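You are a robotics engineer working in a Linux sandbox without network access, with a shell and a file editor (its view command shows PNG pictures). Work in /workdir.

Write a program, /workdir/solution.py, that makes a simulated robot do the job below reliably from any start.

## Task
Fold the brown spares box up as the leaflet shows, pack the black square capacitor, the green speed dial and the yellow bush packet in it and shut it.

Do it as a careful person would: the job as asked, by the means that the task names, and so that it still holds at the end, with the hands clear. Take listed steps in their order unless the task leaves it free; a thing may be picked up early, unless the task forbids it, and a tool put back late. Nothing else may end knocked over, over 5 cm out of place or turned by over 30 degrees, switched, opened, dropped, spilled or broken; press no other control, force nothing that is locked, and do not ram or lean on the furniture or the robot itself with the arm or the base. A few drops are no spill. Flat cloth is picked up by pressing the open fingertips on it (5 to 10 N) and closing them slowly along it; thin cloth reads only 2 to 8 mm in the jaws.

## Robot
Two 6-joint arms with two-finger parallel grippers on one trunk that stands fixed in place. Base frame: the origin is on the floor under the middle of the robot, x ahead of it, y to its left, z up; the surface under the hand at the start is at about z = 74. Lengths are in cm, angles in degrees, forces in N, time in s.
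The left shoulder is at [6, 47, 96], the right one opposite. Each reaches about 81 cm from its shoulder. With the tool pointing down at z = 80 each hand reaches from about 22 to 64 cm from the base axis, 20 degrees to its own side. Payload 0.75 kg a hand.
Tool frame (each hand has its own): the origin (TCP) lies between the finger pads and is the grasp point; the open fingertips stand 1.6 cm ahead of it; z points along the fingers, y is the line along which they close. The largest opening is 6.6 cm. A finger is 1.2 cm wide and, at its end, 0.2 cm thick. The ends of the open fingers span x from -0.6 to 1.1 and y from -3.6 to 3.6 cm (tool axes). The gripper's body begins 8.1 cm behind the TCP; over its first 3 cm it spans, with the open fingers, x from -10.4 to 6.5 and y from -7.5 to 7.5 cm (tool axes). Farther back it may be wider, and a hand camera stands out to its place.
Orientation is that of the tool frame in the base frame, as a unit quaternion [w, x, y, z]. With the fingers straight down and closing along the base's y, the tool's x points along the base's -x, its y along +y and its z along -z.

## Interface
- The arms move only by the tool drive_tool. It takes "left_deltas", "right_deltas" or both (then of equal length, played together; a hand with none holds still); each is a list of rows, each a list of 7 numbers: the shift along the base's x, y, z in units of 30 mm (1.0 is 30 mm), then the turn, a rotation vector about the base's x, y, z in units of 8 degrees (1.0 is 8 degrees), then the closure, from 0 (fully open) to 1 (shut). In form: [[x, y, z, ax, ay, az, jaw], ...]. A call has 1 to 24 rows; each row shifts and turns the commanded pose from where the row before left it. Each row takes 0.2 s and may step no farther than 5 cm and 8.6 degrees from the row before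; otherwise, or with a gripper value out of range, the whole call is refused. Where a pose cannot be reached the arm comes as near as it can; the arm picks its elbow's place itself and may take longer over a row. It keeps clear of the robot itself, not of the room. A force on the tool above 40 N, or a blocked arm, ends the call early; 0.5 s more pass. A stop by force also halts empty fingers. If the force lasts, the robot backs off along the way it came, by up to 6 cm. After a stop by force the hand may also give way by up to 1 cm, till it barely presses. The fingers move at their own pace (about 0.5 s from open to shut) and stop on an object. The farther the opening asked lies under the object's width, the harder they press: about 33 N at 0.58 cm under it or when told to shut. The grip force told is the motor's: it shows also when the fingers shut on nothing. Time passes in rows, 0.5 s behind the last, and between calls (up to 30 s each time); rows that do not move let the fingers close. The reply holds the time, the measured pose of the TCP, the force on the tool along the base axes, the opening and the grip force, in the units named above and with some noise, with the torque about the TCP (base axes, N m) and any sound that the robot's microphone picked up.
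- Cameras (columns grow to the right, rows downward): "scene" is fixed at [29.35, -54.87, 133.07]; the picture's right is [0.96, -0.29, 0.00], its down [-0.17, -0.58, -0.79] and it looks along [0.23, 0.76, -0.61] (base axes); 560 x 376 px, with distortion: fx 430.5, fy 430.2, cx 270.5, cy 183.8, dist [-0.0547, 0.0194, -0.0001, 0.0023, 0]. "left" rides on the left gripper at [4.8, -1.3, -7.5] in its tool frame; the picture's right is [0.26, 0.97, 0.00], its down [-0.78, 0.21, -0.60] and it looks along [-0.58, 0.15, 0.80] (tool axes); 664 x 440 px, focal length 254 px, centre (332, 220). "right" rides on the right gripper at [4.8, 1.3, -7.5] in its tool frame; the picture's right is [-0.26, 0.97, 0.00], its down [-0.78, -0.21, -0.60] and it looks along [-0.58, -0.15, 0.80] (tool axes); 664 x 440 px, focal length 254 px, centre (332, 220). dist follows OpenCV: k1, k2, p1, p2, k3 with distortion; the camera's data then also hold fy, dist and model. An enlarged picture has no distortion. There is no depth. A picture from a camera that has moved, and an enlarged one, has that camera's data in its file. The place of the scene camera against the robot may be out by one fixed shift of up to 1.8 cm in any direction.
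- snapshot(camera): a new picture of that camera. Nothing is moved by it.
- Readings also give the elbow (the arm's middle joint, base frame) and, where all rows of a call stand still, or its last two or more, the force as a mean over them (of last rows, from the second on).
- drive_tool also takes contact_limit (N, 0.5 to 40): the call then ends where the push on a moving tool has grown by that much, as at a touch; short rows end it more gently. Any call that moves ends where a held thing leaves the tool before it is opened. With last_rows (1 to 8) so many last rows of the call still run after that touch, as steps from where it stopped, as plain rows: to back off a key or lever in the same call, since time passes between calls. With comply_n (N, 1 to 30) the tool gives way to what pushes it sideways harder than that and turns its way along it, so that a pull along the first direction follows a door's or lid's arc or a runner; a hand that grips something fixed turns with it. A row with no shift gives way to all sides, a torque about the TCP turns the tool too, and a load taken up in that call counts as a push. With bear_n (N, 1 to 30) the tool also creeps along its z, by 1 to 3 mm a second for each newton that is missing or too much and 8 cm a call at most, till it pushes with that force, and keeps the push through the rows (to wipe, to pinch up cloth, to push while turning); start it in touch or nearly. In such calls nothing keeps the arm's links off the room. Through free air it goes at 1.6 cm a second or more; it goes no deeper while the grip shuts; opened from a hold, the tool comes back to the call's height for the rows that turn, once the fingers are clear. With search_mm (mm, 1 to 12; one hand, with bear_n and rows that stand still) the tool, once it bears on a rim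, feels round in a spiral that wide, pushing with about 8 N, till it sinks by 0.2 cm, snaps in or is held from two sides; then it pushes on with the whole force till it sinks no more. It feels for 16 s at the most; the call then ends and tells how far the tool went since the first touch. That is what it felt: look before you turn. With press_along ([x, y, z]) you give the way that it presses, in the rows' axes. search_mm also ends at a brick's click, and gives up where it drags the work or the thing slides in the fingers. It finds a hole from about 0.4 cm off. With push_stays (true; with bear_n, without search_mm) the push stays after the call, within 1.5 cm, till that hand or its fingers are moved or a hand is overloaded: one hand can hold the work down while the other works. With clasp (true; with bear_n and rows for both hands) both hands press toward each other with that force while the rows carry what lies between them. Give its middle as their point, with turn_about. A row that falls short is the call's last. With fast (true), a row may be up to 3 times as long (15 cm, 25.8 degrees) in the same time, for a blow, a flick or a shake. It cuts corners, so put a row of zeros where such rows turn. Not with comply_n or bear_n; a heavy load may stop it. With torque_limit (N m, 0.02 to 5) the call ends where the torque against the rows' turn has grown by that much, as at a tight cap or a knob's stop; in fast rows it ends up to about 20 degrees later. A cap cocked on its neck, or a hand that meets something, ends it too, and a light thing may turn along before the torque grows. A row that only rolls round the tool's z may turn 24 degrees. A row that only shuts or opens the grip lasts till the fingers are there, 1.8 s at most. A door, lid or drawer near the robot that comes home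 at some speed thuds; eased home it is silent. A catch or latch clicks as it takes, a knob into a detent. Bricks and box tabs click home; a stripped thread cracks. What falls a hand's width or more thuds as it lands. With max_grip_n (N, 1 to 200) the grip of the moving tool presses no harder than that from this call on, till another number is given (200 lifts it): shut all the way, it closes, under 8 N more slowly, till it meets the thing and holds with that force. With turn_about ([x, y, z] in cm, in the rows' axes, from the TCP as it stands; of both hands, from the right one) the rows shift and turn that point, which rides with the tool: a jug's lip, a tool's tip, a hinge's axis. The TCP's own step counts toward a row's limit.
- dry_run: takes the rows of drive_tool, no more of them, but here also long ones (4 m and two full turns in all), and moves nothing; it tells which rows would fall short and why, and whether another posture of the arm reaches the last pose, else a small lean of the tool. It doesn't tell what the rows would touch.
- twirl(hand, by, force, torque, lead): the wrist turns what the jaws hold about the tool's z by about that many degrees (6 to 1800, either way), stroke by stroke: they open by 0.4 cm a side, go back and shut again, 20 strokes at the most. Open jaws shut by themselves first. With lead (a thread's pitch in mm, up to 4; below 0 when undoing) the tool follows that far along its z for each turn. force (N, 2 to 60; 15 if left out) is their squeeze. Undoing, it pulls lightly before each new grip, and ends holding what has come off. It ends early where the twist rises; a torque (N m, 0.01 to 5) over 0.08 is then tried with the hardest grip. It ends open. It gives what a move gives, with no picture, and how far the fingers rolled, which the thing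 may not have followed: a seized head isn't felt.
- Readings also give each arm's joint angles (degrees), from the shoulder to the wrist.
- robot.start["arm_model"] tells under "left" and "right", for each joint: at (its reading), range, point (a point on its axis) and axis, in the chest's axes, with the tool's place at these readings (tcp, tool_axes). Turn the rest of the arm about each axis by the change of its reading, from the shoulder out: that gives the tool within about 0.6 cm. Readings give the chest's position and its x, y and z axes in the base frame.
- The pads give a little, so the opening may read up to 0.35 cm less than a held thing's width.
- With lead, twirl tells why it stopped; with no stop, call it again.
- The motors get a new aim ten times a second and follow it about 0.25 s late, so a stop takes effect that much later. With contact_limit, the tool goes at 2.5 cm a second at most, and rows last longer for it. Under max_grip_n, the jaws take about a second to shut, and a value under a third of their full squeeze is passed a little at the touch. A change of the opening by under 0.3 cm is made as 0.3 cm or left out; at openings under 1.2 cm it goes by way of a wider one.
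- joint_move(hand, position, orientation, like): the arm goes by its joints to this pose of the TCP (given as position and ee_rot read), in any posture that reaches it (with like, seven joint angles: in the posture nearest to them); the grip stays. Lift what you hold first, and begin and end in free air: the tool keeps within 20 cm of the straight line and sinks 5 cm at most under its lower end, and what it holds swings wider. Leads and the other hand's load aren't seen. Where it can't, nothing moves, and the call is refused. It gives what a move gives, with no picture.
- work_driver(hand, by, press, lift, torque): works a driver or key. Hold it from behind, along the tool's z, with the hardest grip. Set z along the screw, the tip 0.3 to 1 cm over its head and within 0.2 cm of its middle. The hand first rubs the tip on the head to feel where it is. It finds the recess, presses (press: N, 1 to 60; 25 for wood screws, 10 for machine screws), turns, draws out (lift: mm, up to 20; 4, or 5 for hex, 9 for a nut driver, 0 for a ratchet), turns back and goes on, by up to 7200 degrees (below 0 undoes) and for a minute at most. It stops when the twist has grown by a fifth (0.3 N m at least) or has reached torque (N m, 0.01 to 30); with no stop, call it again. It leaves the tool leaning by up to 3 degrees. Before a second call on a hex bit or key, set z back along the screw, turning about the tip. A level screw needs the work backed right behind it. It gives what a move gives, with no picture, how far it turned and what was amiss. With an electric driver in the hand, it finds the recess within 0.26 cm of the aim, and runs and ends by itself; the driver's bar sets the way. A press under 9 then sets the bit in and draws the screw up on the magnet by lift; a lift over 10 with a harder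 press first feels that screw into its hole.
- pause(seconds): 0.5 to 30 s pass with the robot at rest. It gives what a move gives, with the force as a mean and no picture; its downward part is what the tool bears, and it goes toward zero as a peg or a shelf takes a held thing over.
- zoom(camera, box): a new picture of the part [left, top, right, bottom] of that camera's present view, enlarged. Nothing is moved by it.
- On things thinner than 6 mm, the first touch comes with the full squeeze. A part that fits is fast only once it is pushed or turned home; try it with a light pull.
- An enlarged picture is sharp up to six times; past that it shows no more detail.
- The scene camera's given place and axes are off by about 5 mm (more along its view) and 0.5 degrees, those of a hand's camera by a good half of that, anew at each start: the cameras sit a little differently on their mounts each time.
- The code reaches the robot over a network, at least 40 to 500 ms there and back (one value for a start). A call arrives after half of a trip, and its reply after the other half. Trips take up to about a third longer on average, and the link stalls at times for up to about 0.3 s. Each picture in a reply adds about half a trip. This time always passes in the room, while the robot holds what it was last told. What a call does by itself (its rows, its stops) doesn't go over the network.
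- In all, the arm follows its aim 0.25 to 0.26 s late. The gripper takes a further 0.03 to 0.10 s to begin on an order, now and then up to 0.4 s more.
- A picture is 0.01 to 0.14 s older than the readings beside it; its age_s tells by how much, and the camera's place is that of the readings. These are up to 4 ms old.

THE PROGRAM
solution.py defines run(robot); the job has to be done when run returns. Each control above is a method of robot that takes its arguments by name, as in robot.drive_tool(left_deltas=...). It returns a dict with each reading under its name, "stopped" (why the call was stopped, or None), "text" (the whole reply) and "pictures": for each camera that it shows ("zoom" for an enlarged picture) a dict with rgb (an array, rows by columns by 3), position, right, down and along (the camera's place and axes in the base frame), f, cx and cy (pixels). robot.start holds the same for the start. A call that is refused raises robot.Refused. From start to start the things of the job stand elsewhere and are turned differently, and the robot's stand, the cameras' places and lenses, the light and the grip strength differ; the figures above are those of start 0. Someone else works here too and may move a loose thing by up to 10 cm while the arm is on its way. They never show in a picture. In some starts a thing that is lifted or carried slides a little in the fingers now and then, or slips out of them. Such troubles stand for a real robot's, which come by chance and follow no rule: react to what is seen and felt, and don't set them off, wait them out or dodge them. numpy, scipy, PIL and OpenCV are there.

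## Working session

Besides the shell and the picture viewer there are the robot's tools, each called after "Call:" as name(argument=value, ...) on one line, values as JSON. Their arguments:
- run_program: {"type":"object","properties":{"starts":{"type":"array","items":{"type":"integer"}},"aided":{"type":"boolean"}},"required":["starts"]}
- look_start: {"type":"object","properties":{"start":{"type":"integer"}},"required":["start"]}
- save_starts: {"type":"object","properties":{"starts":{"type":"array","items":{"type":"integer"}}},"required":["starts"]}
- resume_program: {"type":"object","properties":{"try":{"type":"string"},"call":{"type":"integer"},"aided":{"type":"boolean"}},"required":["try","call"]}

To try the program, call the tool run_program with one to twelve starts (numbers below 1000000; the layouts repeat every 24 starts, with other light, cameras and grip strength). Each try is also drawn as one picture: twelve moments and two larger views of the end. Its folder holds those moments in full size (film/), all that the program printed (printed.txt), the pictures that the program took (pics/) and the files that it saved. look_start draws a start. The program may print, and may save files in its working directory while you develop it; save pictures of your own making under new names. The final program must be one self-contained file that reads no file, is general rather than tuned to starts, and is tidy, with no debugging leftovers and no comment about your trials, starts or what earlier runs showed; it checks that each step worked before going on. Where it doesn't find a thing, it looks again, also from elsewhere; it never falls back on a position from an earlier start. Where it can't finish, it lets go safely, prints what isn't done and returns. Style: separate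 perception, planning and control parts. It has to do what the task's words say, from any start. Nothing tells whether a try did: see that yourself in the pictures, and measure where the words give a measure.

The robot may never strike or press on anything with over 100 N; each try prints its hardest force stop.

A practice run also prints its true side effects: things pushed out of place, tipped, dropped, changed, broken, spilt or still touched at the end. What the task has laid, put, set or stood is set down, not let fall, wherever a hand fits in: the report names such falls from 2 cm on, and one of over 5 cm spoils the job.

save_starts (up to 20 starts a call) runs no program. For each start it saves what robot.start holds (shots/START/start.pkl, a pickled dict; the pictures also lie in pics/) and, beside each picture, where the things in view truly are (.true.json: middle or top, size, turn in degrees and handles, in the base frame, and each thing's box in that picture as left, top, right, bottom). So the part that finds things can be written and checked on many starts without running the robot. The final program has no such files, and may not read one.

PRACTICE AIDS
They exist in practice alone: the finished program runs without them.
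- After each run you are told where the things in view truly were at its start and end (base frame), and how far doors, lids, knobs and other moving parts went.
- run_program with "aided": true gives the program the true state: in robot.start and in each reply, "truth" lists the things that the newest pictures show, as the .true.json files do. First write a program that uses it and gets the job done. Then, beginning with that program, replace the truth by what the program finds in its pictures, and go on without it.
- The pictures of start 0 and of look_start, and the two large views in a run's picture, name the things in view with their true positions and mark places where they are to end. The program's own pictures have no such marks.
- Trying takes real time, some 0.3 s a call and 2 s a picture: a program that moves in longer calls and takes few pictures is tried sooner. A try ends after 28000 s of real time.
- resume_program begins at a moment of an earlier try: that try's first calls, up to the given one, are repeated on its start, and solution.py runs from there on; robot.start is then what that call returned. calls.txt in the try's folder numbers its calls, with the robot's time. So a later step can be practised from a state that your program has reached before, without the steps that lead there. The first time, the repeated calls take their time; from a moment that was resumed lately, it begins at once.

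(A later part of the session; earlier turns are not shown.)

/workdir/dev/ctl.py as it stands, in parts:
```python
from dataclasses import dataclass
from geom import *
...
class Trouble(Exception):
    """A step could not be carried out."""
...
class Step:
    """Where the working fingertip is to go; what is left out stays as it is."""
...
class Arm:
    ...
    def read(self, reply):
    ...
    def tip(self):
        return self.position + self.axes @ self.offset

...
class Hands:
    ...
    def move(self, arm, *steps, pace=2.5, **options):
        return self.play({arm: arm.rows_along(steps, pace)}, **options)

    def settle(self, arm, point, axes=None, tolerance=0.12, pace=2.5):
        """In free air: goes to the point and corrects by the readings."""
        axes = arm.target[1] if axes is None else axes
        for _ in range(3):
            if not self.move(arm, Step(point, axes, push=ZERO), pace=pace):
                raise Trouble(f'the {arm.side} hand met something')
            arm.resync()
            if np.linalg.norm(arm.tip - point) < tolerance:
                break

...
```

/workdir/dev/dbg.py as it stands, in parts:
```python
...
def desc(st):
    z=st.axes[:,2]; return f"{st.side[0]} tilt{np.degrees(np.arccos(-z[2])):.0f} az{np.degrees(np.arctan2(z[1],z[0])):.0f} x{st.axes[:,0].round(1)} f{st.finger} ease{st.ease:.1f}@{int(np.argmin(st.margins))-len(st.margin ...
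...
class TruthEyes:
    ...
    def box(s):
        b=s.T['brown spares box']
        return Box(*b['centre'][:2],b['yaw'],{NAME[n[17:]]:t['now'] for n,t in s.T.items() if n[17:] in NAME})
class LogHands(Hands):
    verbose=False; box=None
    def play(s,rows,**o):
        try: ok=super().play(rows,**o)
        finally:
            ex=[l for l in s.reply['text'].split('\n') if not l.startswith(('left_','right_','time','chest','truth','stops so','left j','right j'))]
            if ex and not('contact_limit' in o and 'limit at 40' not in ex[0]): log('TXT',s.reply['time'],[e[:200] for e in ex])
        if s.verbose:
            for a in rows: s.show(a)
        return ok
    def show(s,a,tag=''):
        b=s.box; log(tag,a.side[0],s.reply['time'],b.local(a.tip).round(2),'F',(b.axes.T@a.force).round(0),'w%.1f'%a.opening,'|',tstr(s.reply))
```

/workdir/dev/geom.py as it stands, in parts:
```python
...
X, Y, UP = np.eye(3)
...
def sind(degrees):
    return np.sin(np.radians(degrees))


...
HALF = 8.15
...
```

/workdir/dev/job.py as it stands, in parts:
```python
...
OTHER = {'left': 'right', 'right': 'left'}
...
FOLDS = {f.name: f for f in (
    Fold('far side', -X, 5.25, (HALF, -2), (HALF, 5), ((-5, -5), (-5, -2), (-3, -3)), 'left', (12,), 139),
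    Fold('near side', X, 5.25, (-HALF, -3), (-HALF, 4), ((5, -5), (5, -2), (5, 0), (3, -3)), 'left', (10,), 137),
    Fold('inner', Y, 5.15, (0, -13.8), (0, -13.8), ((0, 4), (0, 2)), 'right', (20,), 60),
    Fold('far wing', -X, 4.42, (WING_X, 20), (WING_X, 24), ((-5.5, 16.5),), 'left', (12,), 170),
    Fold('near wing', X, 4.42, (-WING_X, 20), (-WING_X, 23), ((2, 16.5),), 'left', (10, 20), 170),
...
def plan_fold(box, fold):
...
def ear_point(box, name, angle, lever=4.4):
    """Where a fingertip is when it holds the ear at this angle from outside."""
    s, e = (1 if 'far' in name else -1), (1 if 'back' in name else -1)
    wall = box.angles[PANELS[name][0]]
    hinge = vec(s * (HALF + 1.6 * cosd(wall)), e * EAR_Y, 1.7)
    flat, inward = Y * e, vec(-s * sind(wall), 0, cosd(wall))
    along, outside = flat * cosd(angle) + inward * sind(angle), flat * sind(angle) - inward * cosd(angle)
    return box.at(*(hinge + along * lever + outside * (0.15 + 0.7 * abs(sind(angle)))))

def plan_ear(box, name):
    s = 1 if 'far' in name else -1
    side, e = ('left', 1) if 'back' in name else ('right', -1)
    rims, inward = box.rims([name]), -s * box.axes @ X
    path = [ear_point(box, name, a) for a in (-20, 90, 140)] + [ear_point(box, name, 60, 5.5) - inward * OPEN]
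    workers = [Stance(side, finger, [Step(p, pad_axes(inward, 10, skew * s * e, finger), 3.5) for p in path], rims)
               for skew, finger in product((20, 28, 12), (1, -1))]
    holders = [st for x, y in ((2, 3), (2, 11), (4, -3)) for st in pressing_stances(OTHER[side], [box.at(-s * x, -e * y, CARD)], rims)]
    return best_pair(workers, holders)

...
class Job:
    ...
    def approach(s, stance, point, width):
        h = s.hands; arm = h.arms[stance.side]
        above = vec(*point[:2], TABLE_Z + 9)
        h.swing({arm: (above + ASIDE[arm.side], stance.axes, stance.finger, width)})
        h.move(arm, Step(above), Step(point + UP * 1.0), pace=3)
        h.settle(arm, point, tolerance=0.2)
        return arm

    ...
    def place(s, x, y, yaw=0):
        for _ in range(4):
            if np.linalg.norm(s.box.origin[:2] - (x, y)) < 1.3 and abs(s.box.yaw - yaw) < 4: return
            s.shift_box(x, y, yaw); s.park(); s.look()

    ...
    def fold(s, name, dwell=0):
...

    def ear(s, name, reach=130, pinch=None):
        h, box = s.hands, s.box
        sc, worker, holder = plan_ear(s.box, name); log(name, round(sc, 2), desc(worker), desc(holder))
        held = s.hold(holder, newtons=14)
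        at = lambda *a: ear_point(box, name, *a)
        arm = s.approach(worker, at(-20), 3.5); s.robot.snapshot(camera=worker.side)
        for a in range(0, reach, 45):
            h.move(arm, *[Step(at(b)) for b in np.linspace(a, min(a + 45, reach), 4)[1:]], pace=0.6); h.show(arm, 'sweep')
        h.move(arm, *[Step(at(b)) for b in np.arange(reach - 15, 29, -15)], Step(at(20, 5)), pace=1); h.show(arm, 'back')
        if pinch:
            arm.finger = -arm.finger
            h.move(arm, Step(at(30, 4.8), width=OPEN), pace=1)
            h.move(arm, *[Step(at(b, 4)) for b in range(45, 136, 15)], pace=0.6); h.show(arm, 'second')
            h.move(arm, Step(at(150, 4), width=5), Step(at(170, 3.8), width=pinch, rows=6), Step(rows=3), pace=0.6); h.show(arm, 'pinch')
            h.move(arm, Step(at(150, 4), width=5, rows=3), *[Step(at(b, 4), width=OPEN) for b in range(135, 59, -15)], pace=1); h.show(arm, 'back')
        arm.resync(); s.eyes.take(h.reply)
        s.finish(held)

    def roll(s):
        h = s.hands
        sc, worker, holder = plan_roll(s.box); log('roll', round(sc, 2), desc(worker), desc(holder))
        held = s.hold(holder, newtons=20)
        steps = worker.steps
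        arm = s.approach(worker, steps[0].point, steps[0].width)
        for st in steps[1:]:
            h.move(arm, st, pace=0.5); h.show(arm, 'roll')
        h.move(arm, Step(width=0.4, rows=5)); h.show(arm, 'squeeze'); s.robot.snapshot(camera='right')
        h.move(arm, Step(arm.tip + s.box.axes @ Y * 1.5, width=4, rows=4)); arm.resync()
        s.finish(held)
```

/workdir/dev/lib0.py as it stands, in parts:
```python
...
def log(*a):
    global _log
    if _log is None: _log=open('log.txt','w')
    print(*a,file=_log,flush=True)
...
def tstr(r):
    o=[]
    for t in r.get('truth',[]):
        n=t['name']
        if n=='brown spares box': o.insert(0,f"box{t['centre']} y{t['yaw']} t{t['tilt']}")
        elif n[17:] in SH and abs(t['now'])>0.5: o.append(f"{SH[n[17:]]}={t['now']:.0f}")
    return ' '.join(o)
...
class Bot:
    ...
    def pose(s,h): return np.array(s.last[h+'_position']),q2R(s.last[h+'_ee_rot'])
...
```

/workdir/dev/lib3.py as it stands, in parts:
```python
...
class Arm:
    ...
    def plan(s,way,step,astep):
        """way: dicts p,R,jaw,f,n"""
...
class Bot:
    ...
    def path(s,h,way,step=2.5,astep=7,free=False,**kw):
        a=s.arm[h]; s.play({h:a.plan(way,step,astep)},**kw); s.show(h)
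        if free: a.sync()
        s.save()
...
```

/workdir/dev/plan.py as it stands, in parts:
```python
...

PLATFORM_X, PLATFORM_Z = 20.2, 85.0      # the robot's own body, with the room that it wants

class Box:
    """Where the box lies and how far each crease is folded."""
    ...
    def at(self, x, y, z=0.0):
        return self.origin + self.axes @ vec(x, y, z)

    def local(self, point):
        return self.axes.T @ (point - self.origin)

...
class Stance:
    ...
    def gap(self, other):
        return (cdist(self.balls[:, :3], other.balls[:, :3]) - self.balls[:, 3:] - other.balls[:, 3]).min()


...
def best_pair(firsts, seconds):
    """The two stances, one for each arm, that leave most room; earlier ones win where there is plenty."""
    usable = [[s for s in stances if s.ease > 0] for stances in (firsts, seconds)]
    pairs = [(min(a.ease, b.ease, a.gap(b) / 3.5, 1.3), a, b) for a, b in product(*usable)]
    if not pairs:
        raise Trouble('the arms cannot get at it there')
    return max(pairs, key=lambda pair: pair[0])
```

```bash
/workdir/dev/L 1 200
```

```text
## runs/040_start20
LOOK 308.0 box(41.7,7.0,1) fs=70 ffe=79 fbe=88
shift 1.3 r tilt15 az50 x[-0.6 -0.7 -0.3] f0 ease1.8@-2 l tilt15 az-51 x[-0.6  0.7 -0.3] f0 ease1.4@-8
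LOOK 341.2 box(43.2,5.3,5) fs=70 ffe=79 fbe=88
near side 0.84 l tilt26 az-64 x[ 0.2  0.9 -0.3] f-1 ease0.8@-8 r tilt30 az70 x[-0.4  0.8  0.4] f0 ease0.9@-1
hold r 356.3 [ 5.04 -2.11  0.36] F [ 8.  1. 23.] w0.0 | box[43.3, 5.3, 74.1] y5.0 t0 RS=70 RFE=79 RBE=88
LOOK 356.3 box(43.3,5.3,5) fs=70 ffe=79 fbe=88
edge2 l 371.6 [-13.54  -3.31   0.36] F [-6.  7.  6.] w6.6 | box[43.2, 5.3, 74.1] y5.0 t0 RS=70 RFE=79 RBE=88
load1 l 373.1 [-13.49  -3.33   0.34] F [-13.   5.   4.] w6.6 | box[43.2, 5.3, 74.1] y5.0 t0 RS=70 RFE=79 RBE=88
TXT 379.1 ["left hand out of reach, approached as far as the arm can: row 4 (row 4: the arm would meet the robot's body; short by 0.0 cm and 0.0 degrees)"]
    s.pry(fold, worker); s.look(('scene', worker.side))
    ~~~~~^^^^^^^^^^^^^^
  File "/workdir/dev/job.py", line 166, in pry
    h.play({arm: arm.rows_along([Step(arm.target[0] + ahead * 0.7, rows=4)], 1)}, bear_n=N, press_along=list(map(float, -out)))
```

```bash
cd /workdir; tail -3 runs/040_start20/calls.txt; cat > solution.py <<'E'
import sys; sys.path.insert(0,'/workdir/dev')
from job import *
def run(robot):
    r=robot.start
    for k in r:
        if k.startswith('left'): log(k,r[k])
    for i in range(6):
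        for sg in (1,-1):
            row=[0.]*7; row[i]=sg*(0.25 if i<3 else 0.4)
            t=robot.dry_run(left_deltas=[row]*10)['text']; log(i,sg,t[:200].replace('\n',' | '))
E
```

```text
211 376.1 s drive_tool
212 377.6 s drive_tool
213 379.1 s drive_tool
```

Call:
resume_program(try="040_start20", call=213)

```text
start 20: the program ran to its end; ended at 382 s after 12 calls; force stops 0; side effects: parcel is still touched; parcel left side is still touched; picture: runs/041_start20/film.png
truly, at the start (base frame, cm): brown spares box middle [32.2, 10.9, 74.1], turned -4.0 degrees; black square capacitor middle [59.7, 26.1, 74.9], turned -129.0 degrees; brown spares box inside top [32.2, 11.0, 74.3], turned -4.0 degrees; green speed dial middle [59.6, 6.0, 74.9], turned 142.0 degrees; yellow bush packet middle [53.8, 14.3, 74.9], turned 174.0 degrees; brown spares box inner wall middle [31.0, -5.8, 74.1], turned to -0.0 degrees (shut 90.0, open 0.0); brown spares box wall top middle [31.2, -2.9, 74.1], turned to -0.0 degrees (shut 90.0, open 0.0); brown spares box front wall middle [31.4, 0.1, 74.1], turned to -0.0 degrees (shut 90.0, open 0.0); brown spares box right front ear middle [42.2, -0.7, 74.1], turned to -0.0 degrees (shut 90.0, open 0.0); brown spares box left front ear middle [20.7, 1.0, 74.1], turned to -0.0 degrees (shut 90.0, open 0.0); brown spares box right side middle [43.0, 10.1, 74.1], turned to -0.0 degrees (shut 90.0, open 0.0); brown spares box right lid wing middle [43.6, 31.5, 74.1], turned to 0.0 degrees (shut 90.0, open 0.0); brown spares box lid middle [33.8, 31.9, 74.1], turned to 0.0 degrees (shut 90.0, open 0.0); small folded blue t-shirt middle [40.0, -32.0, 77.1], turned -89.0 degrees; brown spares box right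 back ear middle [43.8, 20.8, 74.1], turned to 0.0 degrees (shut 90.0, open 0.0); brown spares box back wall middle [33.0, 21.7, 74.1], turned to -0.0 degrees (shut 90.0, open 0.0)
truly, at the end (base frame, cm): brown spares box middle [43.4, 5.2, 74.1], turned 6.0 degrees; black square capacitor middle [59.7, 26.1, 74.9], turned -129.0 degrees; brown spares box inside top [43.4, 5.3, 74.3], turned 6.0 degrees; green speed dial middle [59.6, 6.0, 74.9], turned 142.0 degrees; yellow bush packet middle [54.2, 14.2, 74.9], turned 178.0 degrees; brown spares box left side middle [32.8, 4.1, 74.9], turned to 17.4 degrees (shut 90.0, open 0.0); brown spares box right side middle [52.4, 6.1, 76.7], turned to 70.0 degrees (shut 90.0, open 0.0); brown spares box right front ear middle [50.6, -2.5, 77.6], turned to 78.9 degrees (shut 90.0, open 0.0); brown spares box left front ear middle [33.9, -6.6, 74.9], turned to 0.0 degrees (shut 90.0, open 0.0); brown spares box front wall middle [44.5, -5.6, 74.2], turned to 0.0 degrees (shut 90.0, open 0.0); brown spares box right back ear middle [48.9, 13.7, 77.6], turned to 88.1 degrees (shut 90.0, open 0.0); brown spares box wall top middle [44.8, -8.6, 74.2], turned to 0.3 degrees (shut 90.0, open 0.0); brown spares box inner wall middle [45.1, -11.5, 74.2], turned to -0.0 degrees (shut 90.0, open 0.0); brown spares box back wall middle [42.3, 16.0, 74.1], turned to 0.0 degrees (shut 90.0, open 0.0); brown spares box left back ear middle [31.7, 14.8, 74.9], turned to 0.0 degrees (shut 90.0, open 0.0); brown spares box lid middle [41.3, 26.2, 74.2], turned to -0.0 degrees (shut 90.0, open 0.0)
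truly, parts that move: brown spares box inner wall turns from 90 (shut) to 0 (open) degrees: -0 at the start, -0 to -0 on the way, -0 at the end; brown spares box wall top turns from 90 (shut) to 0 (open) degrees: -0 at the start, -0 to 0.3 on the way, 0.3 at the end; brown spares box front wall turns from 90 (shut) to 0 (open) degrees: -0 at the start, -0 to -0 on the way, 0 at the end; brown spares box right front ear turns from 90 (shut) to 0 (open) degrees: -0 at the start, -0 to 78.9 on the way, 78.9 at the end; brown spares box left front ear turns from 90 (shut) to 0 (open) degrees: -0 at the start, -0 to -0 on the way, 0 at the end; brown spares box right side turns from 90 (shut) to 0 (open) degrees: -0 at the start, -0 to 70 on the way, 70 at the end; brown spares box right lid wing turns from 90 (shut) to 0 (open) degrees: 0 at the start, 0 to 0.1 on the way, 0.1 at the end; brown spares box lid turns from 90 (shut) to 0 (open) degrees: 0 at the start, 0 to 0 on the way, -0 at the end
```

```bash
/workdir/dev/L 1 230; ls /workdir/runs/040_start20/film
```

```text
## runs/041_start20
left_position [33.39, 0.26, 77.92]
left_ee_rot [0.192, 0.769, 0.606, -0.063]
left_wrist_force [-13.9, -0.7, -5.9]
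left_torque [-0.05, 0.19, 0.09]
left_width 6.6
left_grasp_force 0.8
left_joint angles [57.9, 38.9, 0.0, 91.1, 10.1, 27.6, -53.7]
left_elbow [18.51, 27.1, 115.6]
left hand out of reach, approached as far as the arm can row 4 (row 4: the arm would meet the robot's body; short by 0.0 cm and 0.0 degrees)
left joints allow a turn about the tool's z of [0.0, -110.0]
0 1 left hand would fall short: row 1, 2, 3, 4, 5, 6, 7, 8, 9, 10 (row 1: the arm would meet the other arm; short by 0.8 cm and 0.0 degrees; another posture of the arm reaches the last pose)
0 -1 every row is in reach
1 1 every row is in reach
1 -1 left hand would fall short: row 1, 2, 3, 4, 5, 6, 7, 8, 9, 10 (row 1: the arm would meet the other arm; short by 0.7 cm and 0.0 degrees; no clear posture reaches the last pose from here)
2 1 every row is in reach
2 -1 left hand would fall short: row 1, 2 (row 1: the arm would meet the other arm; short by 0.5 cm and 0.0 degrees; another posture of the arm reaches the last pose)
3 1 left hand would fall short: row 1, 2, 3, 4, 5, 6, 7, 8, 9, 10 (row 1: the arm would meet the other arm; short by 0.0 cm and 3.0 degrees; no clear posture reaches the last pose from here; it does with 
3 -1 every row is in reach
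4 1 left hand would fall short: row 1, 2, 3, 4, 5, 6, 7, 8, 9, 10 (row 1: the arm would meet the other arm; short by 0.0 cm and 3.0 degrees; no clear posture reaches the last pose from here; it does with 
4 -1 every row is in reach
5 1 left hand would fall short: row 7, 8, 9, 10 (row 7: the arm would meet the other arm; short by 0.0 cm and 3.0 degrees; no clear posture reaches the last pose from here; it does with the tool turned by
5 -1 left hand would fall short: row 1, 2, 3, 4, 5, 6, 7, 8, 9, 10 (row 1: the arm would meet the other arm; short by 0.0 cm and 3.0 degrees; no clear posture reaches the last pose from here; it does with 
00_306s.png
01_308s.png
02_308s.png
03_325s.png
04_325s.png
05_341s.png
06_341s.png
07_357s.png
08_357s.png
09_376s.png
10_376s.png
11_379s.png
```

View /workdir/runs/040_start20/film/11_379s.png

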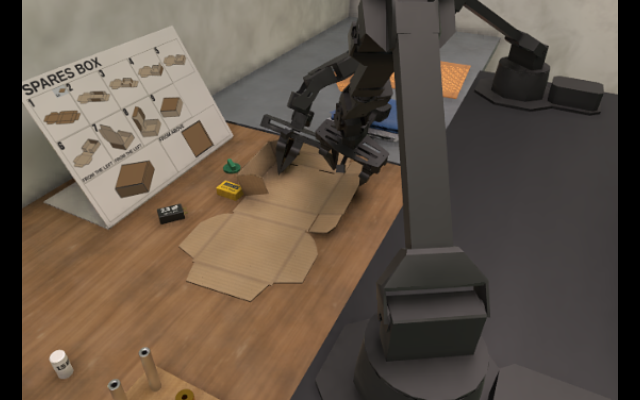

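```bash
cd /workdir
python - <<'E'
s=open('/workdir/dev/ctl.py').read()
s=s.replace("from dataclasses import dataclass","from dataclasses import dataclass, replace")
s=s.replace('''    def settle(self''','''    def follow(self, arm, steps, pace):
        """Goes through the steps one by one, and makes up for the height by which friction leaves the tip off."""
        bias = 0.0
        for step in steps:
            if not self.move(arm, replace(step, point=step.point + UP * bias), pace=pace):
                raise Trouble(f'the {arm.side} hand met something hard')
            bias = np.clip(bias + 0.8 * (step.point[2] - arm.tip[2]), -1.5, 1.5)

    def settle(self''')
open('/workdir/dev/ctl.py','w').write(s)
s=open('/workdir/dev/plan.py').read()
s=s.replace("PLATFORM_X, PLATFORM_Z = 20.2","PLATFORM_X, PLATFORM_Z = 19.5").replace("a.gap(b) / 3.5","(a.gap(b) - 1.5) / 3")
open('/workdir/dev/plan.py','w').write(s)
s=open('/workdir/dev/job.py').read()
s=s.replace("(-HALF, -3), (-HALF, 4)","(-HALF, -2), (-HALF, 5)")
s=s.replace("    return box.at(*(hinge + along * lever + outside * (0.15 + 0.7 * abs(sind(angle)))))","    x, y, _ = hinge + along * lever + outside * (0.15 + 0.7 * abs(sind(angle)))\n    return box.at(x, y, np.interp(angle, (60, 150), (2.3, 1.7)))")
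s=s.replace("""        for a in range(0, reach, 45):
            h.move(arm, *[Step(at(b)) for b in np.linspace(a, min(a + 45, reach), 4)[1:]], pace=0.6); h.show(arm, 'sweep')
""","""        h.trace = []
        h.follow(arm, [Step(at(b)) for b in np.linspace(0, reach, reach // 17 + 1)], 0.6); log(*h.trace); h.trace = None
        if dwell: s.robot.pause(seconds=dwell)
""").replace("def ear(s, name, reach=130, pinch=None)","def ear(s, name, reach=130, dwell=0, pinch=None)")
open('/workdir/dev/job.py','w').write(s)
s=open('/workdir/dev/dbg.py').read()
s=s.replace("verbose=False; box=None","verbose=False; box=None; trace=None")
s=s.replace("        if s.verbose:","        if s.trace is not None:\n            a=list(rows)[0]; s.trace.append('z%.1f['%s.box.local(a.tip)[2]+' '.join(w for w in tstr(s.reply).split()[5:] if not w.endswith(('=1','=-1')))+']')\n        if s.verbose:")
open('/workdir/dev/dbg.py','w').write(s)
E
cat > solution.py <<'E'
import sys; sys.path.insert(0,'/workdir/dev')
from job import *
def run(robot):
    j=Job(robot,'037_start20')
    j.place(42,6,0)
    j.fold('near side',28)
    j.ear('near back ear',145,20)
    j.ear('far back ear',145,20)
    j.ear('near front ear',135)
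    j.place(36,9)
    j.ear('far front ear',135)
    j.fold('inner')
E
cd dev; python - <<'E'
from job import *
b=Box(42,6,0,{'far side':82})
sc,w,h=plan_fold(b,FOLDS['near side']); print(sc,desc(w),desc(h),b.local(h.steps[0].point))
b.angles['near side']=82
for n in ('near back ear','far back ear','near front ear','far front ear'):
    if n=='far front ear': b=Box(36,9,0,b.angles)
    sc,w,h=plan_ear(b,n); print(n,sc,desc(w),desc(h)); b.angles[n]=85
E
```

```text
1.091268999817777 l tilt16 az-51 x[-0.3 -0.9  0.2] f1 ease1.6@-8 r tilt37 az89 x[-1.  0. -0.] f0 ease1.1@-1 [ 5.  -5.   0.3]
near back ear 0.7038828140026406 l tilt16 az-51 x[ 0.   1.  -0.2] f-1 ease0.7@-1 r tilt23 az93 x[-1. -0. -0.] f0 ease1.2@-6
far back ear 0.7038828140026406 l tilt16 az-129 x[-0.   1.  -0.2] f1 ease0.7@-1 r tilt15 az56 x[0.9 0.3 0.2] f0 ease1.7@-2
near front ear 0.7038828140026406 r tilt16 az51 x[ 0.  -1.  -0.2] f1 ease0.7@-1 l tilt30 az-85 x[-0.6 -0.7  0.4] f0 ease0.7@-1
far front ear 0.6623818903950381 r tilt22 az116 x[-0.1 -0.9 -0.3] f-1 ease0.7@-1 l tilt15 az-51 x[ 0.8  0.6 -0. ] f0 ease1.0@-1
```

Call:
resume_program(try="037_start20", call=87, aided=true)

```text
start 20: the program ran to its end; ended at 659 s after 275 calls; force stops 0; side effects: none; picture: runs/042_start20/film.png
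truly, at the start (base frame, cm): brown spares box middle [32.2, 10.9, 74.1], turned -4.0 degrees; black square capacitor middle [59.7, 26.1, 74.9], turned -129.0 degrees; brown spares box inside top [32.2, 11.0, 74.3], turned -4.0 degrees; green speed dial middle [59.6, 6.0, 74.9], turned 142.0 degrees; yellow bush packet middle [53.8, 14.3, 74.9], turned 174.0 degrees; brown spares box inner wall middle [31.0, -5.8, 74.1], turned to -0.0 degrees (shut 90.0, open 0.0); brown spares box wall top middle [31.2, -2.9, 74.1], turned to -0.0 degrees (shut 90.0, open 0.0); brown spares box front wall middle [31.4, 0.1, 74.1], turned to -0.0 degrees (shut 90.0, open 0.0); brown spares box right front ear middle [42.2, -0.7, 74.1], turned to -0.0 degrees (shut 90.0, open 0.0); brown spares box left front ear middle [20.7, 1.0, 74.1], turned to -0.0 degrees (shut 90.0, open 0.0); brown spares box right side middle [43.0, 10.1, 74.1], turned to -0.0 degrees (shut 90.0, open 0.0); brown spares box right lid wing middle [43.6, 31.5, 74.1], turned to 0.0 degrees (shut 90.0, open 0.0); brown spares box lid middle [33.8, 31.9, 74.1], turned to 0.0 degrees (shut 90.0, open 0.0); small folded blue t-shirt middle [40.0, -32.0, 77.1], turned -89.0 degrees; brown spares box right back ear middle [43.8, 20.8, 74.1], turned to 0.0 degrees (shut 90.0, open 0.0); brown spares box back wall middle [33.0, 21.7, 74.1], turned to -0.0 degrees (shut 90.0, open 0.0)
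truly, at the end (base frame, cm): brown spares box middle [38.4, 8.3, 74.2], turned 6.0 degrees; black square capacitor middle [59.7, 26.1, 74.9], turned -129.0 degrees; brown spares box inside top [38.4, 8.5, 74.3], turned 6.0 degrees; green speed dial middle [59.6, 6.0, 74.9], turned 142.0 degrees; yellow bush packet middle [54.2, 14.3, 74.9], turned 177.0 degrees; brown spares box lid middle [36.2, 29.3, 74.1], turned to -0.0 degrees (shut 90.0, open 0.0); brown spares box left back ear middle [31.4, 15.1, 77.6], turned to 95.9 degrees (shut 90.0, open 0.0); brown spares box inner wall middle [40.1, -8.2, 75.1], turned to 20.2 degrees (shut 90.0, open 0.0); brown spares box left front ear middle [33.0, -0.7, 77.6], turned to 78.6 degrees (shut 90.0, open 0.0); brown spares box left lid wing middle [26.5, 28.6, 74.2], turned to 0.1 degrees (shut 90.0, open 0.0); brown spares box right back ear middle [44.1, 16.5, 77.8], turned to 96.0 degrees (shut 90.0, open 0.0); brown spares box lid flap middle [35.2, 39.1, 74.2], turned to 0.0 degrees (shut 90.0, open 0.0); brown spares box back wall middle [37.3, 19.1, 74.2], turned to 0.0 degrees (shut 90.0, open 0.0); brown spares box wall top middle [39.8, -5.4, 74.2], turned to 0.0 degrees (shut 90.0, open 0.0); small folded blue t-shirt middle [40.0, -32.0, 77.1], turned -89.0 degrees; brown spares box right lid wing middle [45.8, 30.7, 74.2], turned to 0.1 degrees (shut 90.0, open 0.0)
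truly, parts that move: brown spares box inner wall turns from 90 (shut) to 0 (open) degrees: -0 at the start, -0 to 37.2 on the way, 20.2 at the end; brown spares box wall top turns from 90 (shut) to 0 (open) degrees: -0 at the start, -0 to 14.6 on the way, 0 at the end; brown spares box front wall turns from 90 (shut) to 0 (open) degrees: -0 at the start, -0 to 2.4 on the way, 0 at the end; brown spares box right front ear turns from 90 (shut) to 0 (open) degrees: -0 at the start, -7.9 to -0 on the way, -1.5 at the end; brown spares box left front ear turns from 90 (shut) to 0 (open) degrees: -0 at the start, -12 to 152.7 on the way, 78.6 at the end; brown spares box right side turns from 90 (shut) to 0 (open) degrees: -0 at the start, -0 to 85.1 on the way, 66 at the end; brown spares box right lid wing turns from 90 (shut) to 0 (open) degrees: 0 at the start, 0 to 0.1 on the way, 0.1 at the end; brown spares box lid turns from 90 (shut) to 0 (open) degrees: 0 at the start, 0 to 0 on the way, -0 at the end
```

```bash
/workdir/dev/L 1 330
```

```text
## runs/042_start20
LOOK 168.6 box(34.9,10.3,3) fs=82
shift 1.3 r tilt15 az57 x[-0.5 -0.8 -0.3] f0 ease1.8@-2 l tilt37 az-52 x[-0.9  0.  -0.4] f0 ease1.3@-2
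LOOK 205.0 box(42.0,6.2,1) fs=82
near side 1.17 l tilt16 az-50 x[-0.3 -1.   0.2] f1 ease1.6@-8 r tilt37 az90 x[-1.  0. -0.] f0 ease1.2@-1
hold r 220.4 [ 5.51 -4.56  0.21] F [ 5.  0. 19.] w0.0 | box[42.3, 6.5, 74.1] y1.0 t0 RFE=-1 RS=82 RBE=-1
LOOK 220.4 box(42.3,6.5,1) fs=82
edge3 l 237.8 [-13.47  -2.39   0.19] F [-9.  9.  6.] w6.6 | box[42.2, 6.5, 74.1] y2.0 t0 RFE=-1 RS=82 RBE=-1
load1 l 239.3 [-13.45  -2.41   0.19] F [-12.   7.   3.] w6.6 | box[42.2, 6.5, 74.1] y2.0 t0 RFE=-1 RS=82 RBE=-1
2/0.0/13 5/0.0/13 9/0.0/13 15/0.1/14 26/0.2/15 41/4.3/0
top l 248.4 [-7.33 -1.22  3.65] F [-1. -0. -2.] w6.6 | box[42.5, 6.3, 74.1] y3.0 t0 RFE=-1 RS=82 LS=9 RBE=-1
LOOK 250.3 box(42.5,6.3,3) ns=9 fs=82
edge2 l 266.9 [-13.25  -2.51   0.22] F [-6.  8. 10.] w6.6 | box[42.5, 6.3, 74.1] y3.0 t0 LS=9 RFE=-1 RS=82 RBE=-1
load1 l 268.4 [-13.22  -2.54   0.21] F [-13.   6.   3.] w6.6 | box[42.5, 6.3, 74.1] y3.0 t0 LS=9 RFE=-1 RS=82 RBE=-1
2/0.1/11 6/0.0/12 12/0.1/14 21/0.2/14 36/0.6/15 46/2.8/6
top l 277.6 [-7.38 -2.31  4.02] F [-7.  4.  1.] w6.6 | box[42.6, 6.2, 74.1] y4.0 t0 LS=102 RFE=-1 RS=82 RBE=-1
LOOK 279.6 box(42.6,6.2,4) ns=78 fs=82
arc l 287.1 [-5.44  4.95  3.  ] F [-8.  4.  8.] w6.6 | box[42.6, 6.2, 74.1] y4.0 t0 RFE=-1 LS=137 RS=82 LBE=-3 LFE=-3 RBE=-1
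box[42.6, 6.2, 74.1] y4.0 t0 RFE=-1 LS=140 RS=82 LBE=-12 LFE=-12 RBE=-1
LOOK 329.3 box(42.6,6.3,4) ns=84 fs=82
near back ear 0.66 l tilt16 az-47 x[-0.   1.  -0.2] f-1 ease0.7@-1 r tilt23 az72 x[-0.4  0.9  0.3] f0 ease1.5@-6
hold r 346.8 [ 2.44 -2.63  0.32] F [ 1.  2. 13.] w0.0 | box[42.8, 6.6, 74.1] y4.0 t0 RS=82 RFE=-1 LS=84 LFE=-1 RBE=-1 LBE=-1
z2.2[RS=82 LS=84] z2.2[LBE=10 RS=82 LS=84] z2.2[LBE=29 RS=82 LS=86] z2.2[LBE=50 RS=82 LS=87] z2.1[LBE=71 RS=82 LS=90] z2.1[LBE=90 RS=82 LS=92] z2.1[LBE=130 RS=82 LS=92] z1.9[LBE=148 RS=82 LS=82] z1.7[LBE=160 LS=73 RS=82]
back l 390.4 [-6.92 12.68  1.99] F [ 2. -3. -2.] w3.5 | box[43.0, 6.3, 74.1] y5.0 t0 LBE=96 RS=82 RFE=-1 LS=72 LFE=-1
LOOK 400.1 box(43.0,6.3,4) ns=72 nbe=96 fs=82
far back ear 0.71 l tilt16 az-125 x[-0.1  1.  -0.2] f1 ease0.7@-1 r tilt15 az55 x[1.  0.2 0.2] f0 ease1.7@-6
hold r 419.3 [-1.92 -2.78  0.28] F [ 1.  2. 15.] w0.0 | box[43.0, 6.4, 74.1] y4.0 t0 LS=72 LFE=-1 LBE=96 RS=82 RFE=-1 RBE=-1
z1.9[RBE=2 LS=72 LBE=96 RS=82] z2.3[RBE=15 LS=72 LBE=96 RS=82] z2.5[RBE=30 LS=72 LBE=96 RS=82] z2.4[RBE=45 LS=72 LBE=96 RS=84] z2.2[RBE=64 LS=72 LBE=96 RS=85] z2.5[RBE=84 LS=72 LBE=96 RS=84] z2.1[RBE=122 LS=72 LBE=96 RS=83] z1.8[RBE=148 LS=72 RS=78 LBE=96] z1.6[RBE=159 RS=72 LS=72 LBE=96]
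back l 463.0 [ 7.14 12.7   2.6 ] F [-5.  2.  1.] w3.5 | box[43.0, 6.4, 74.1] y4.0 t0 RBE=96 LS=72 LFE=-1 LBE=96 RS=71 RFE=-1
LOOK 473.4 box(43.1,6.4,5) ns=72 nbe=96 fs=71 fbe=96
near front ear 0.96 r tilt16 az56 x[ 0.1 -1.  -0.2] f1 ease1.0@-1 l tilt15 az-38 x[-0.8  0.6 -0.3] f0 ease1.8@-1
hold l 487.6 [ 2.04 10.97  0.44] F [-2.  2. 14.] w0.0 | box[43.2, 6.3, 74.1] y4.0 t0 RBE=96 LBE=96 RS=71 LS=72 RFE=-1
z2.2[RBE=96 LBE=96 LS=74 RS=71] z2.2[LFE=10 RBE=96 LBE=96 LS=81 RS=71] z2.2[LFE=28 RBE=96 LBE=96 LS=84 RS=71] z2.3[LFE=48 RBE=96 LBE=96 LS=85 RS=71] z2.1[LFE=69 RBE=96 LBE=96 LS=88 RS=71] z2.0[LFE=94 RBE=96 LBE=96 LS=90 RS=71] z2.0[LFE=133 RBE=96 LBE=96 LS=91 RS=71] z1.9[LFE=153 RBE=96 LS=77 LBE=96 RS=71]
back r 507.2 [ -7.69 -12.74   1.83] F [ 4.  3. -3.] w3.5 | box[43.2, 6.3, 74.1] y4.0 t0 LFE=79 RBE=96 LBE=96 LS=72 RS=71
LOOK 515.3 box(43.1,6.4,4) ns=72 nfe=79 nbe=96 fs=71 fbe=96
shift 1.14 r tilt37 az88 x[-0.  -0.8 -0.6] f0 ease1.1@-1 l tilt15 az-71 x[-0.3  0.9 -0.3] f0 ease1.4@-4
LOOK 554.8 box(37.1,8.7,1) ns=72 nfe=79 nbe=96 fs=71 fbe=96
far front ear 0.91 r tilt30 az109 x[-0.1 -0.9 -0.5] f-1 ease0.9@-1 l tilt15 az-91 x[ 0.6 -0.7  0.2] f0 ease1.0@-1
hold l 573.0 [-1.71  2.75  0.45] F [-5.  5. 17.] w0.0 | box[37.3, 8.5, 74.1] y2.0 t0 LBE=96 LS=72 RBE=96 RS=71 LFE=79 RFE=-1
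z2.0[RFE=-3 LBE=96 LS=72 RBE=96 RS=63 LFE=79] z2.4[RFE=-2 LBE=96 LS=72 RBE=96 RS=66 LFE=79] z2.2[RFE=-2 LBE=96 LS=72 RBE=96 RS=66 LFE=79] z2.3[RFE=-2 LBE=96 LS=72 RBE=96 LFE=79 RS=66] z2.7[RFE=-2 LBE=96 LS=72 RBE=96 LFE=79 RS=66] z2.3[LBE=96 RFE=-2 LS=72 RBE=96 LFE=79 RS=66] z1.9[LBE=96 RFE=-2 LS=72 RS=66 RBE=96 LFE=79] z1.7[LBE
back r 594.1 [  8.12 -13.05   2.69] F [ 2.  2. -2.] w3.5 | box[37.5, 8.5, 74.1] y2.0 t0 RFE=-2 LBE=96 LS=72 RBE=96 RS=66 LFE=79
LOOK 605.0 box(37.5,8.5,2) ns=72 nfe=79 nbe=96 fs=66 ffe=-2 fbe=96
inner 1.3 r tilt23 az124 x[-0.9 -0.3  0.1] f-1 ease1.5@-2 l tilt15 az-49 x[-1.   0.1 -0.2] f0 ease1.3@-1
hold l 621.3 [0.29 1.66 0.48] F [-4. 11. 24.] w0.0 | box[37.7, 8.2, 74.1] y2.0 t0 LBE=96 RBE=96 LS=72 RS=66 LFE=79 RFE=-2
LOOK 621.3 box(37.7,8.2,2) ns=72 nfe=79 nbe=96 fs=66 ffe=-2 fbe=96
edge2 r 637.7 [  0.44 -19.46   0.06] F [ -9. -14.   7.] w6.6 | box[37.8, 8.1, 74.1] y2.0 t0 LBE=96 RBE=96 LS=72 RS=66 LFE=79 RFE=-2
load0 r 637.7 [  0.44 -19.46   0.06] F [ -9. -14.   7.] w6.6 | box[37.8, 8.1, 74.1] y2.0 t0 LBE=96 RBE=96 LS=72 RS=66 LFE=79 RFE=-2
5/0.1/12 12/0.1/13 17/0.1/15 23/0.1/15 32/0.2/17 43/0.1/18 50/0.0/17
top r 648.4 [  2.14 -17.25   4.02] F [ -5. -14.   9.] w6.6 | box[38.3, 8.5, 74.1] y6.0 t0 IW=37 WT=12 LBE=96 RBE=96 LS=72 RS=66 LFE=79 RFE=-2
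LOOK 650.2 box(38.3,8.5,6) inner=20 ns=72 nfe=79 nbe=96 fs=66 ffe=-2 fbe=96
LOOK 658.3 box(38.4,8.3,6) inner=20 ns=72 nfe=79 nbe=96 fs=66 ffe=-2 fbe=96
```

```bash
cd /workdir
python - <<'E'
s=open('/workdir/dev/job.py').read()
s=s.replace("arm = s.approach(worker, at(-20), 3.5); s.robot.snapshot(camera=worker.side)","arm = s.approach(worker, at(-40, 5.5), OPEN); s.robot.snapshot(camera=worker.side)")
s=s.replace("h.follow(arm, [Step(at(b)) for b in np.linspace(0, reach, reach // 17 + 1)], 0.6)","h.follow(arm, [Step(at(b), width=np.interp(b, (0, 50), (OPEN, 3.5))) for b in np.linspace(0, reach, reach // 17 + 1)], 0.6)")
s=s.replace("path = [ear_point(box, name, a) for a in (-20, 90, 140)] + [ear_point(box, name, 60, 5.5) - inward * OPEN]","path = [ear_point(box, name, -40, 5.5), ear_point(box, name, 90), ear_point(box, name, 130)]")
s=s.replace("""        for st in steps[1:]:
            h.move(arm, st, pace=0.5); h.show(arm, 'roll')
""","""        for st in steps[1:]:
            h.move(arm, st, pace=0.5); h.show(arm, 'roll')
""")
open('/workdir/dev/job.py','w').write(s)
s=open('/workdir/dev/dbg.py').read()
s=s.replace("""s.trace.append('z%.1f['%s.box.local(a.tip)[2]+' '.join(w for w in tstr(s.reply).split()[5:] if not w.endswith(('=1','=-1')))+']')""","""s.trace.append('z%.1f['%s.box.local(a.tip)[2]+s.changes()+']')""")
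s=s.replace("""'|',tstr(s.reply))""","""'|',s.changes())
    last={}
    def changes(s):
        w=tstr(s.reply).replace(', ',',').split(); now=dict(x.split('=') for x in w if '=' in x); pose=' '.join(x for x in w if '=' not in x)
        o=[f'{k}={v}' for k,v in now.items() if s.last.get(k)!=v]+([pose.replace(',74.1]',']').replace(',74.2]',']').replace(' t0','')] if pose!=s.last.get('pose') else [])
        s.last.update(now,pose=pose); return ' '.join(o)""")
open('/workdir/dev/dbg.py','w').write(s)
E
dev/C 042_start20 554.8 | head -1
cat > solution.py <<'E'
import sys; sys.path.insert(0,'/workdir/dev')
from job import *
def run(robot):
    j=Job(robot,'042_start20')
    j.ear('far front ear',127)
    j.fold('inner')
    j.roll()
E
```

```text
291 554.8 s drive_tool
```

Call:
resume_program(try="042_start20", call=291, aided=true)

```text
start 20: the program ran to its end; ended at 736 s after 106 calls; force stops 0; side effects: none; picture: runs/043_start20/film.png
truly, at the start (base frame, cm): brown spares box middle [32.2, 10.9, 74.1], turned -4.0 degrees; black square capacitor middle [59.7, 26.1, 74.9], turned -129.0 degrees; brown spares box inside top [32.2, 11.0, 74.3], turned -4.0 degrees; green speed dial middle [59.6, 6.0, 74.9], turned 142.0 degrees; yellow bush packet middle [53.8, 14.3, 74.9], turned 174.0 degrees; brown spares box inner wall middle [31.0, -5.8, 74.1], turned to -0.0 degrees (shut 90.0, open 0.0); brown spares box wall top middle [31.2, -2.9, 74.1], turned to -0.0 degrees (shut 90.0, open 0.0); brown spares box front wall middle [31.4, 0.1, 74.1], turned to -0.0 degrees (shut 90.0, open 0.0); brown spares box right front ear middle [42.2, -0.7, 74.1], turned to -0.0 degrees (shut 90.0, open 0.0); brown spares box left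 front ear middle [20.7, 1.0, 74.1], turned to -0.0 degrees (shut 90.0, open 0.0); brown spares box right side middle [43.0, 10.1, 74.1], turned to -0.0 degrees (shut 90.0, open 0.0); brown spares box right lid wing middle [43.6, 31.5, 74.1], turned to 0.0 degrees (shut 90.0, open 0.0); brown spares box lid middle [33.8, 31.9, 74.1], turned to 0.0 degrees (shut 90.0, open 0.0); small folded blue t-shirt middle [40.0, -32.0, 77.1], turned -89.0 degrees; brown spares box right back ear middle [43.8, 20.8, 74.1], turned to 0.0 degrees (shut 90.0, open 0.0); brown spares box back wall middle [33.0, 21.7, 74.1], turned to -0.0 degrees (shut 90.0, open 0.0)
truly, at the end (base frame, cm): brown spares box middle [37.8, 8.3, 74.2], turned 3.0 degrees; black square capacitor middle [59.7, 26.1, 74.9], turned -129.0 degrees; brown spares box inside top [37.8, 8.5, 74.3], turned 3.0 degrees; green speed dial middle [59.6, 6.0, 74.9], turned 142.0 degrees; yellow bush packet middle [54.2, 14.3, 74.9], turned 177.0 degrees; brown spares box inner wall middle [38.4, -2.3, 81.2], turned to 62.5 degrees (shut 90.0, open 0.0); brown spares box wall top middle [38.4, -3.3, 78.6], turned to 1.4 degrees (shut 90.0, open 0.0); brown spares box lid middle [36.7, 29.4, 74.1], turned to -0.0 degrees (shut 90.0, open 0.0); brown spares box left lid wing middle [26.9, 29.2, 74.2], turned to 0.1 degrees (shut 90.0, open 0.0); brown spares box left back ear middle [31.9, 15.5, 77.1], turned to 95.9 degrees (shut 90.0, open 0.0); brown spares box left front ear middle [32.7, -0.2, 77.1], turned to 82.6 degrees (shut 90.0, open 0.0); brown spares box lid flap middle [36.1, 39.2, 74.2], turned to 0.0 degrees (shut 90.0, open 0.0); brown spares box front wall middle [38.3, -1.5, 76.3], turned to 52.3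 degrees (shut 90.0, open 0.0); small folded blue t-shirt middle [40.0, -32.0, 77.1], turned -89.0 degrees; brown spares box right back ear middle [43.0, 16.1, 77.2], turned to 95.9 degrees (shut 90.0, open 0.0); brown spares box back wall middle [37.2, 19.1, 74.2], turned to -0.0 degrees (shut 90.0, open 0.0)
truly, parts that move: brown spares box inner wall turns from 90 (shut) to 0 (open) degrees: -0 at the start, -0 to 105.9 on the way, 62.5 at the end; brown spares box wall top turns from 90 (shut) to 0 (open) degrees: -0 at the start, -2.9 to 14.1 on the way, 1.4 at the end; brown spares box front wall turns from 90 (shut) to 0 (open) degrees: -0 at the start, -0 to 91.9 on the way, 52.3 at the end; brown spares box right front ear turns from 90 (shut) to 0 (open) degrees: -0 at the start, -0.9 to 141.1 on the way, 84.1 at the end; brown spares box left front ear turns from 90 (shut) to 0 (open) degrees: -0 at the start, -12 to 152.7 on the way, 82.6 at the end; brown spares box right side turns from 90 (shut) to 0 (open) degrees: -0 at the start, -0 to 92 on the way, 82.3 at the end; brown spares box right lid wing turns from 90 (shut) to 0 (open) degrees: 0 at the start, 0 to 0.1 on the way, 0.1 at the end; brown spares box lid turns from 90 (shut) to 0 (open) degrees: 0 at the start, 0 to 0 on the way, -0 at the end
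```

```bash
/workdir/dev/L 1 330
```

```text
## runs/043_start20
LOOK 554.8 box(37.1,8.7,1) ns=72 nfe=79 nbe=96 fs=71 fbe=96
far front ear 1.13 r tilt30 az109 x[-0.1 -0.9 -0.5] f-1 ease1.1@-1 l tilt15 az-11 x[-0.2 -1.  -0. ] f0 ease1.2@-1
hold l 572.4 [-1.81  2.71  0.36] F [-1.  3. 12.] w0.0 | LBE=96 LS=72 RBE=96 RS=71 LFE=79 RFE=-1 box[37.3,8.5] y2.0
z1.5[RFE=4] z2.2[RFE=13 RS=76] z2.3[RFE=24 RS=82 box[37.3,8.5] y1.0] z2.9[RFE=39] z2.6[RFE=59 RS=84] z1.9[RFE=82] z1.9[RFE=105 RS=80] z1.8[RFE=133 RS=77]
back r 594.1 [  7.35 -12.92   1.99] F [-5. -3.  0.] w3.5 | RFE=67 RS=74
LOOK 603.9 box(37.3,8.5,1) ns=72 nfe=79 nbe=96 fs=74 ffe=67 fbe=96
inner 1.3 r tilt23 az123 x[-0.9 -0.3  0.1] f-1 ease1.5@-2 l tilt15 az-89 x[-1. -0. -0.] f0 ease1.5@-1
hold l 620.3 [0.13 1.67 0.39] F [-3. 11. 27.] w0.0 | box[37.4,8.4] y1.0
LOOK 620.3 box(37.4,8.4,1) ns=72 nfe=79 nbe=96 fs=74 ffe=67 fbe=96
edge2 r 634.9 [  0.09 -19.51   0.1 ] F [ -6. -11.   9.] w6.6 | box[37.4,8.3] y1.0
load2 r 637.9 [  0.1  -19.48   0.1 ] F [ -3. -15.   4.] w6.6 | box[37.4,8.2] y1.0
2/0.0/13 5/0.0/15 12/0.0/16 23/0.2/16 41/0.3/19 65/0.4/15
top r 647.0 [  0.61 -16.46   4.76] F [ -1. -11.  10.] w6.6 | IW=57 WT=7 box[37.6,8.4] y3.0
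LOOK 648.8 box(37.6,8.4,3) inner=26 ns=72 nfe=79 nbe=96 fs=74 ffe=67 fbe=96
LOOK 657.2 box(37.7,8.2,3) inner=26 ns=72 nfe=79 nbe=96 fs=74 ffe=67 fbe=96
roll 0.61 r tilt34 az115 x[-1.  -0.2  0.2] f1 ease0.6@-1 l tilt23 az-88 x[ 0.7 -0.7  0.3] f0 ease0.8@-1
hold l 675.2 [-0.03  4.13  0.5 ] F [-1.  1. 22.] w0.0 | box[37.7,8.1] y3.0
roll r 683.1 [ -3.56 -19.     1.16] F [-6. -8.  4.] w0.0 | IW=25 box[37.7,8.2] y3.0
roll r 685.0 [ -2.98 -17.41   3.11] F [-3. -6.  2.] w0.0 | IW=48 WT=6 box[37.8,8.2] y3.0
roll r 687.0 [ -2.93 -15.21   5.1 ] F [-3. -5.  2.] w0.0 | IW=60 WT=12 FW=8
roll r 688.9 [ -2.94 -12.96   6.27] F [-5. -7.  2.] w2.0 | IW=73 WT=13 FW=20 box[37.8,8.3] y3.0
roll r 691.5 [-2.85 -8.77  7.  ] F [-4. -7.  1.] w5.0 | IW=89 FW=46 RFE=71 RS=72
roll r 693.4 [-2.84 -6.12  6.78] F [-4. -7.  2.] w6.6 | WT=11 FW=69 LFE=100 RFE=101
roll r 695.0 [-2.84 -4.42  6.02] F [-3. -5.  7.] w6.6 | WT=10 IW=88 FW=85 LFE=125 LS=78 RFE=126 RS=78
roll r 696.3 [-2.87 -3.73  5.49] F [ 6. 10. 14.] w6.6 | FW=92 LFE=139 LS=86 RFE=140 RS=86
roll r 697.6 [-2.87 -3.84  5.4 ] F [-2. -0. 19.] w4.7 | IW=89 LFE=106 LS=84 RFE=141 RS=87
roll r 699.1 [-2.89 -4.78  5.42] F [ 2.  3. 23.] w3.9 | IW=97 WT=3 LS=83 RFE=140 RS=88
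roll r 700.5 [-2.91 -5.68  5.39] F [ 5.  7. 23.] w3.7 | IW=99 LFE=105 RFE=141
squeeze r 721.4 [-2.85 -6.26  5.32] F [ -8. -11.  31.] w3.2 | IW=106 WT=-3 LFE=104 RFE=136 LS=84 RS=92
LOOK 734.7 box(37.8,8.3,3) front=52 top=1 inner=62 ns=72 nfe=83 nbe=96 fs=74 ffe=67 fbe=96
```

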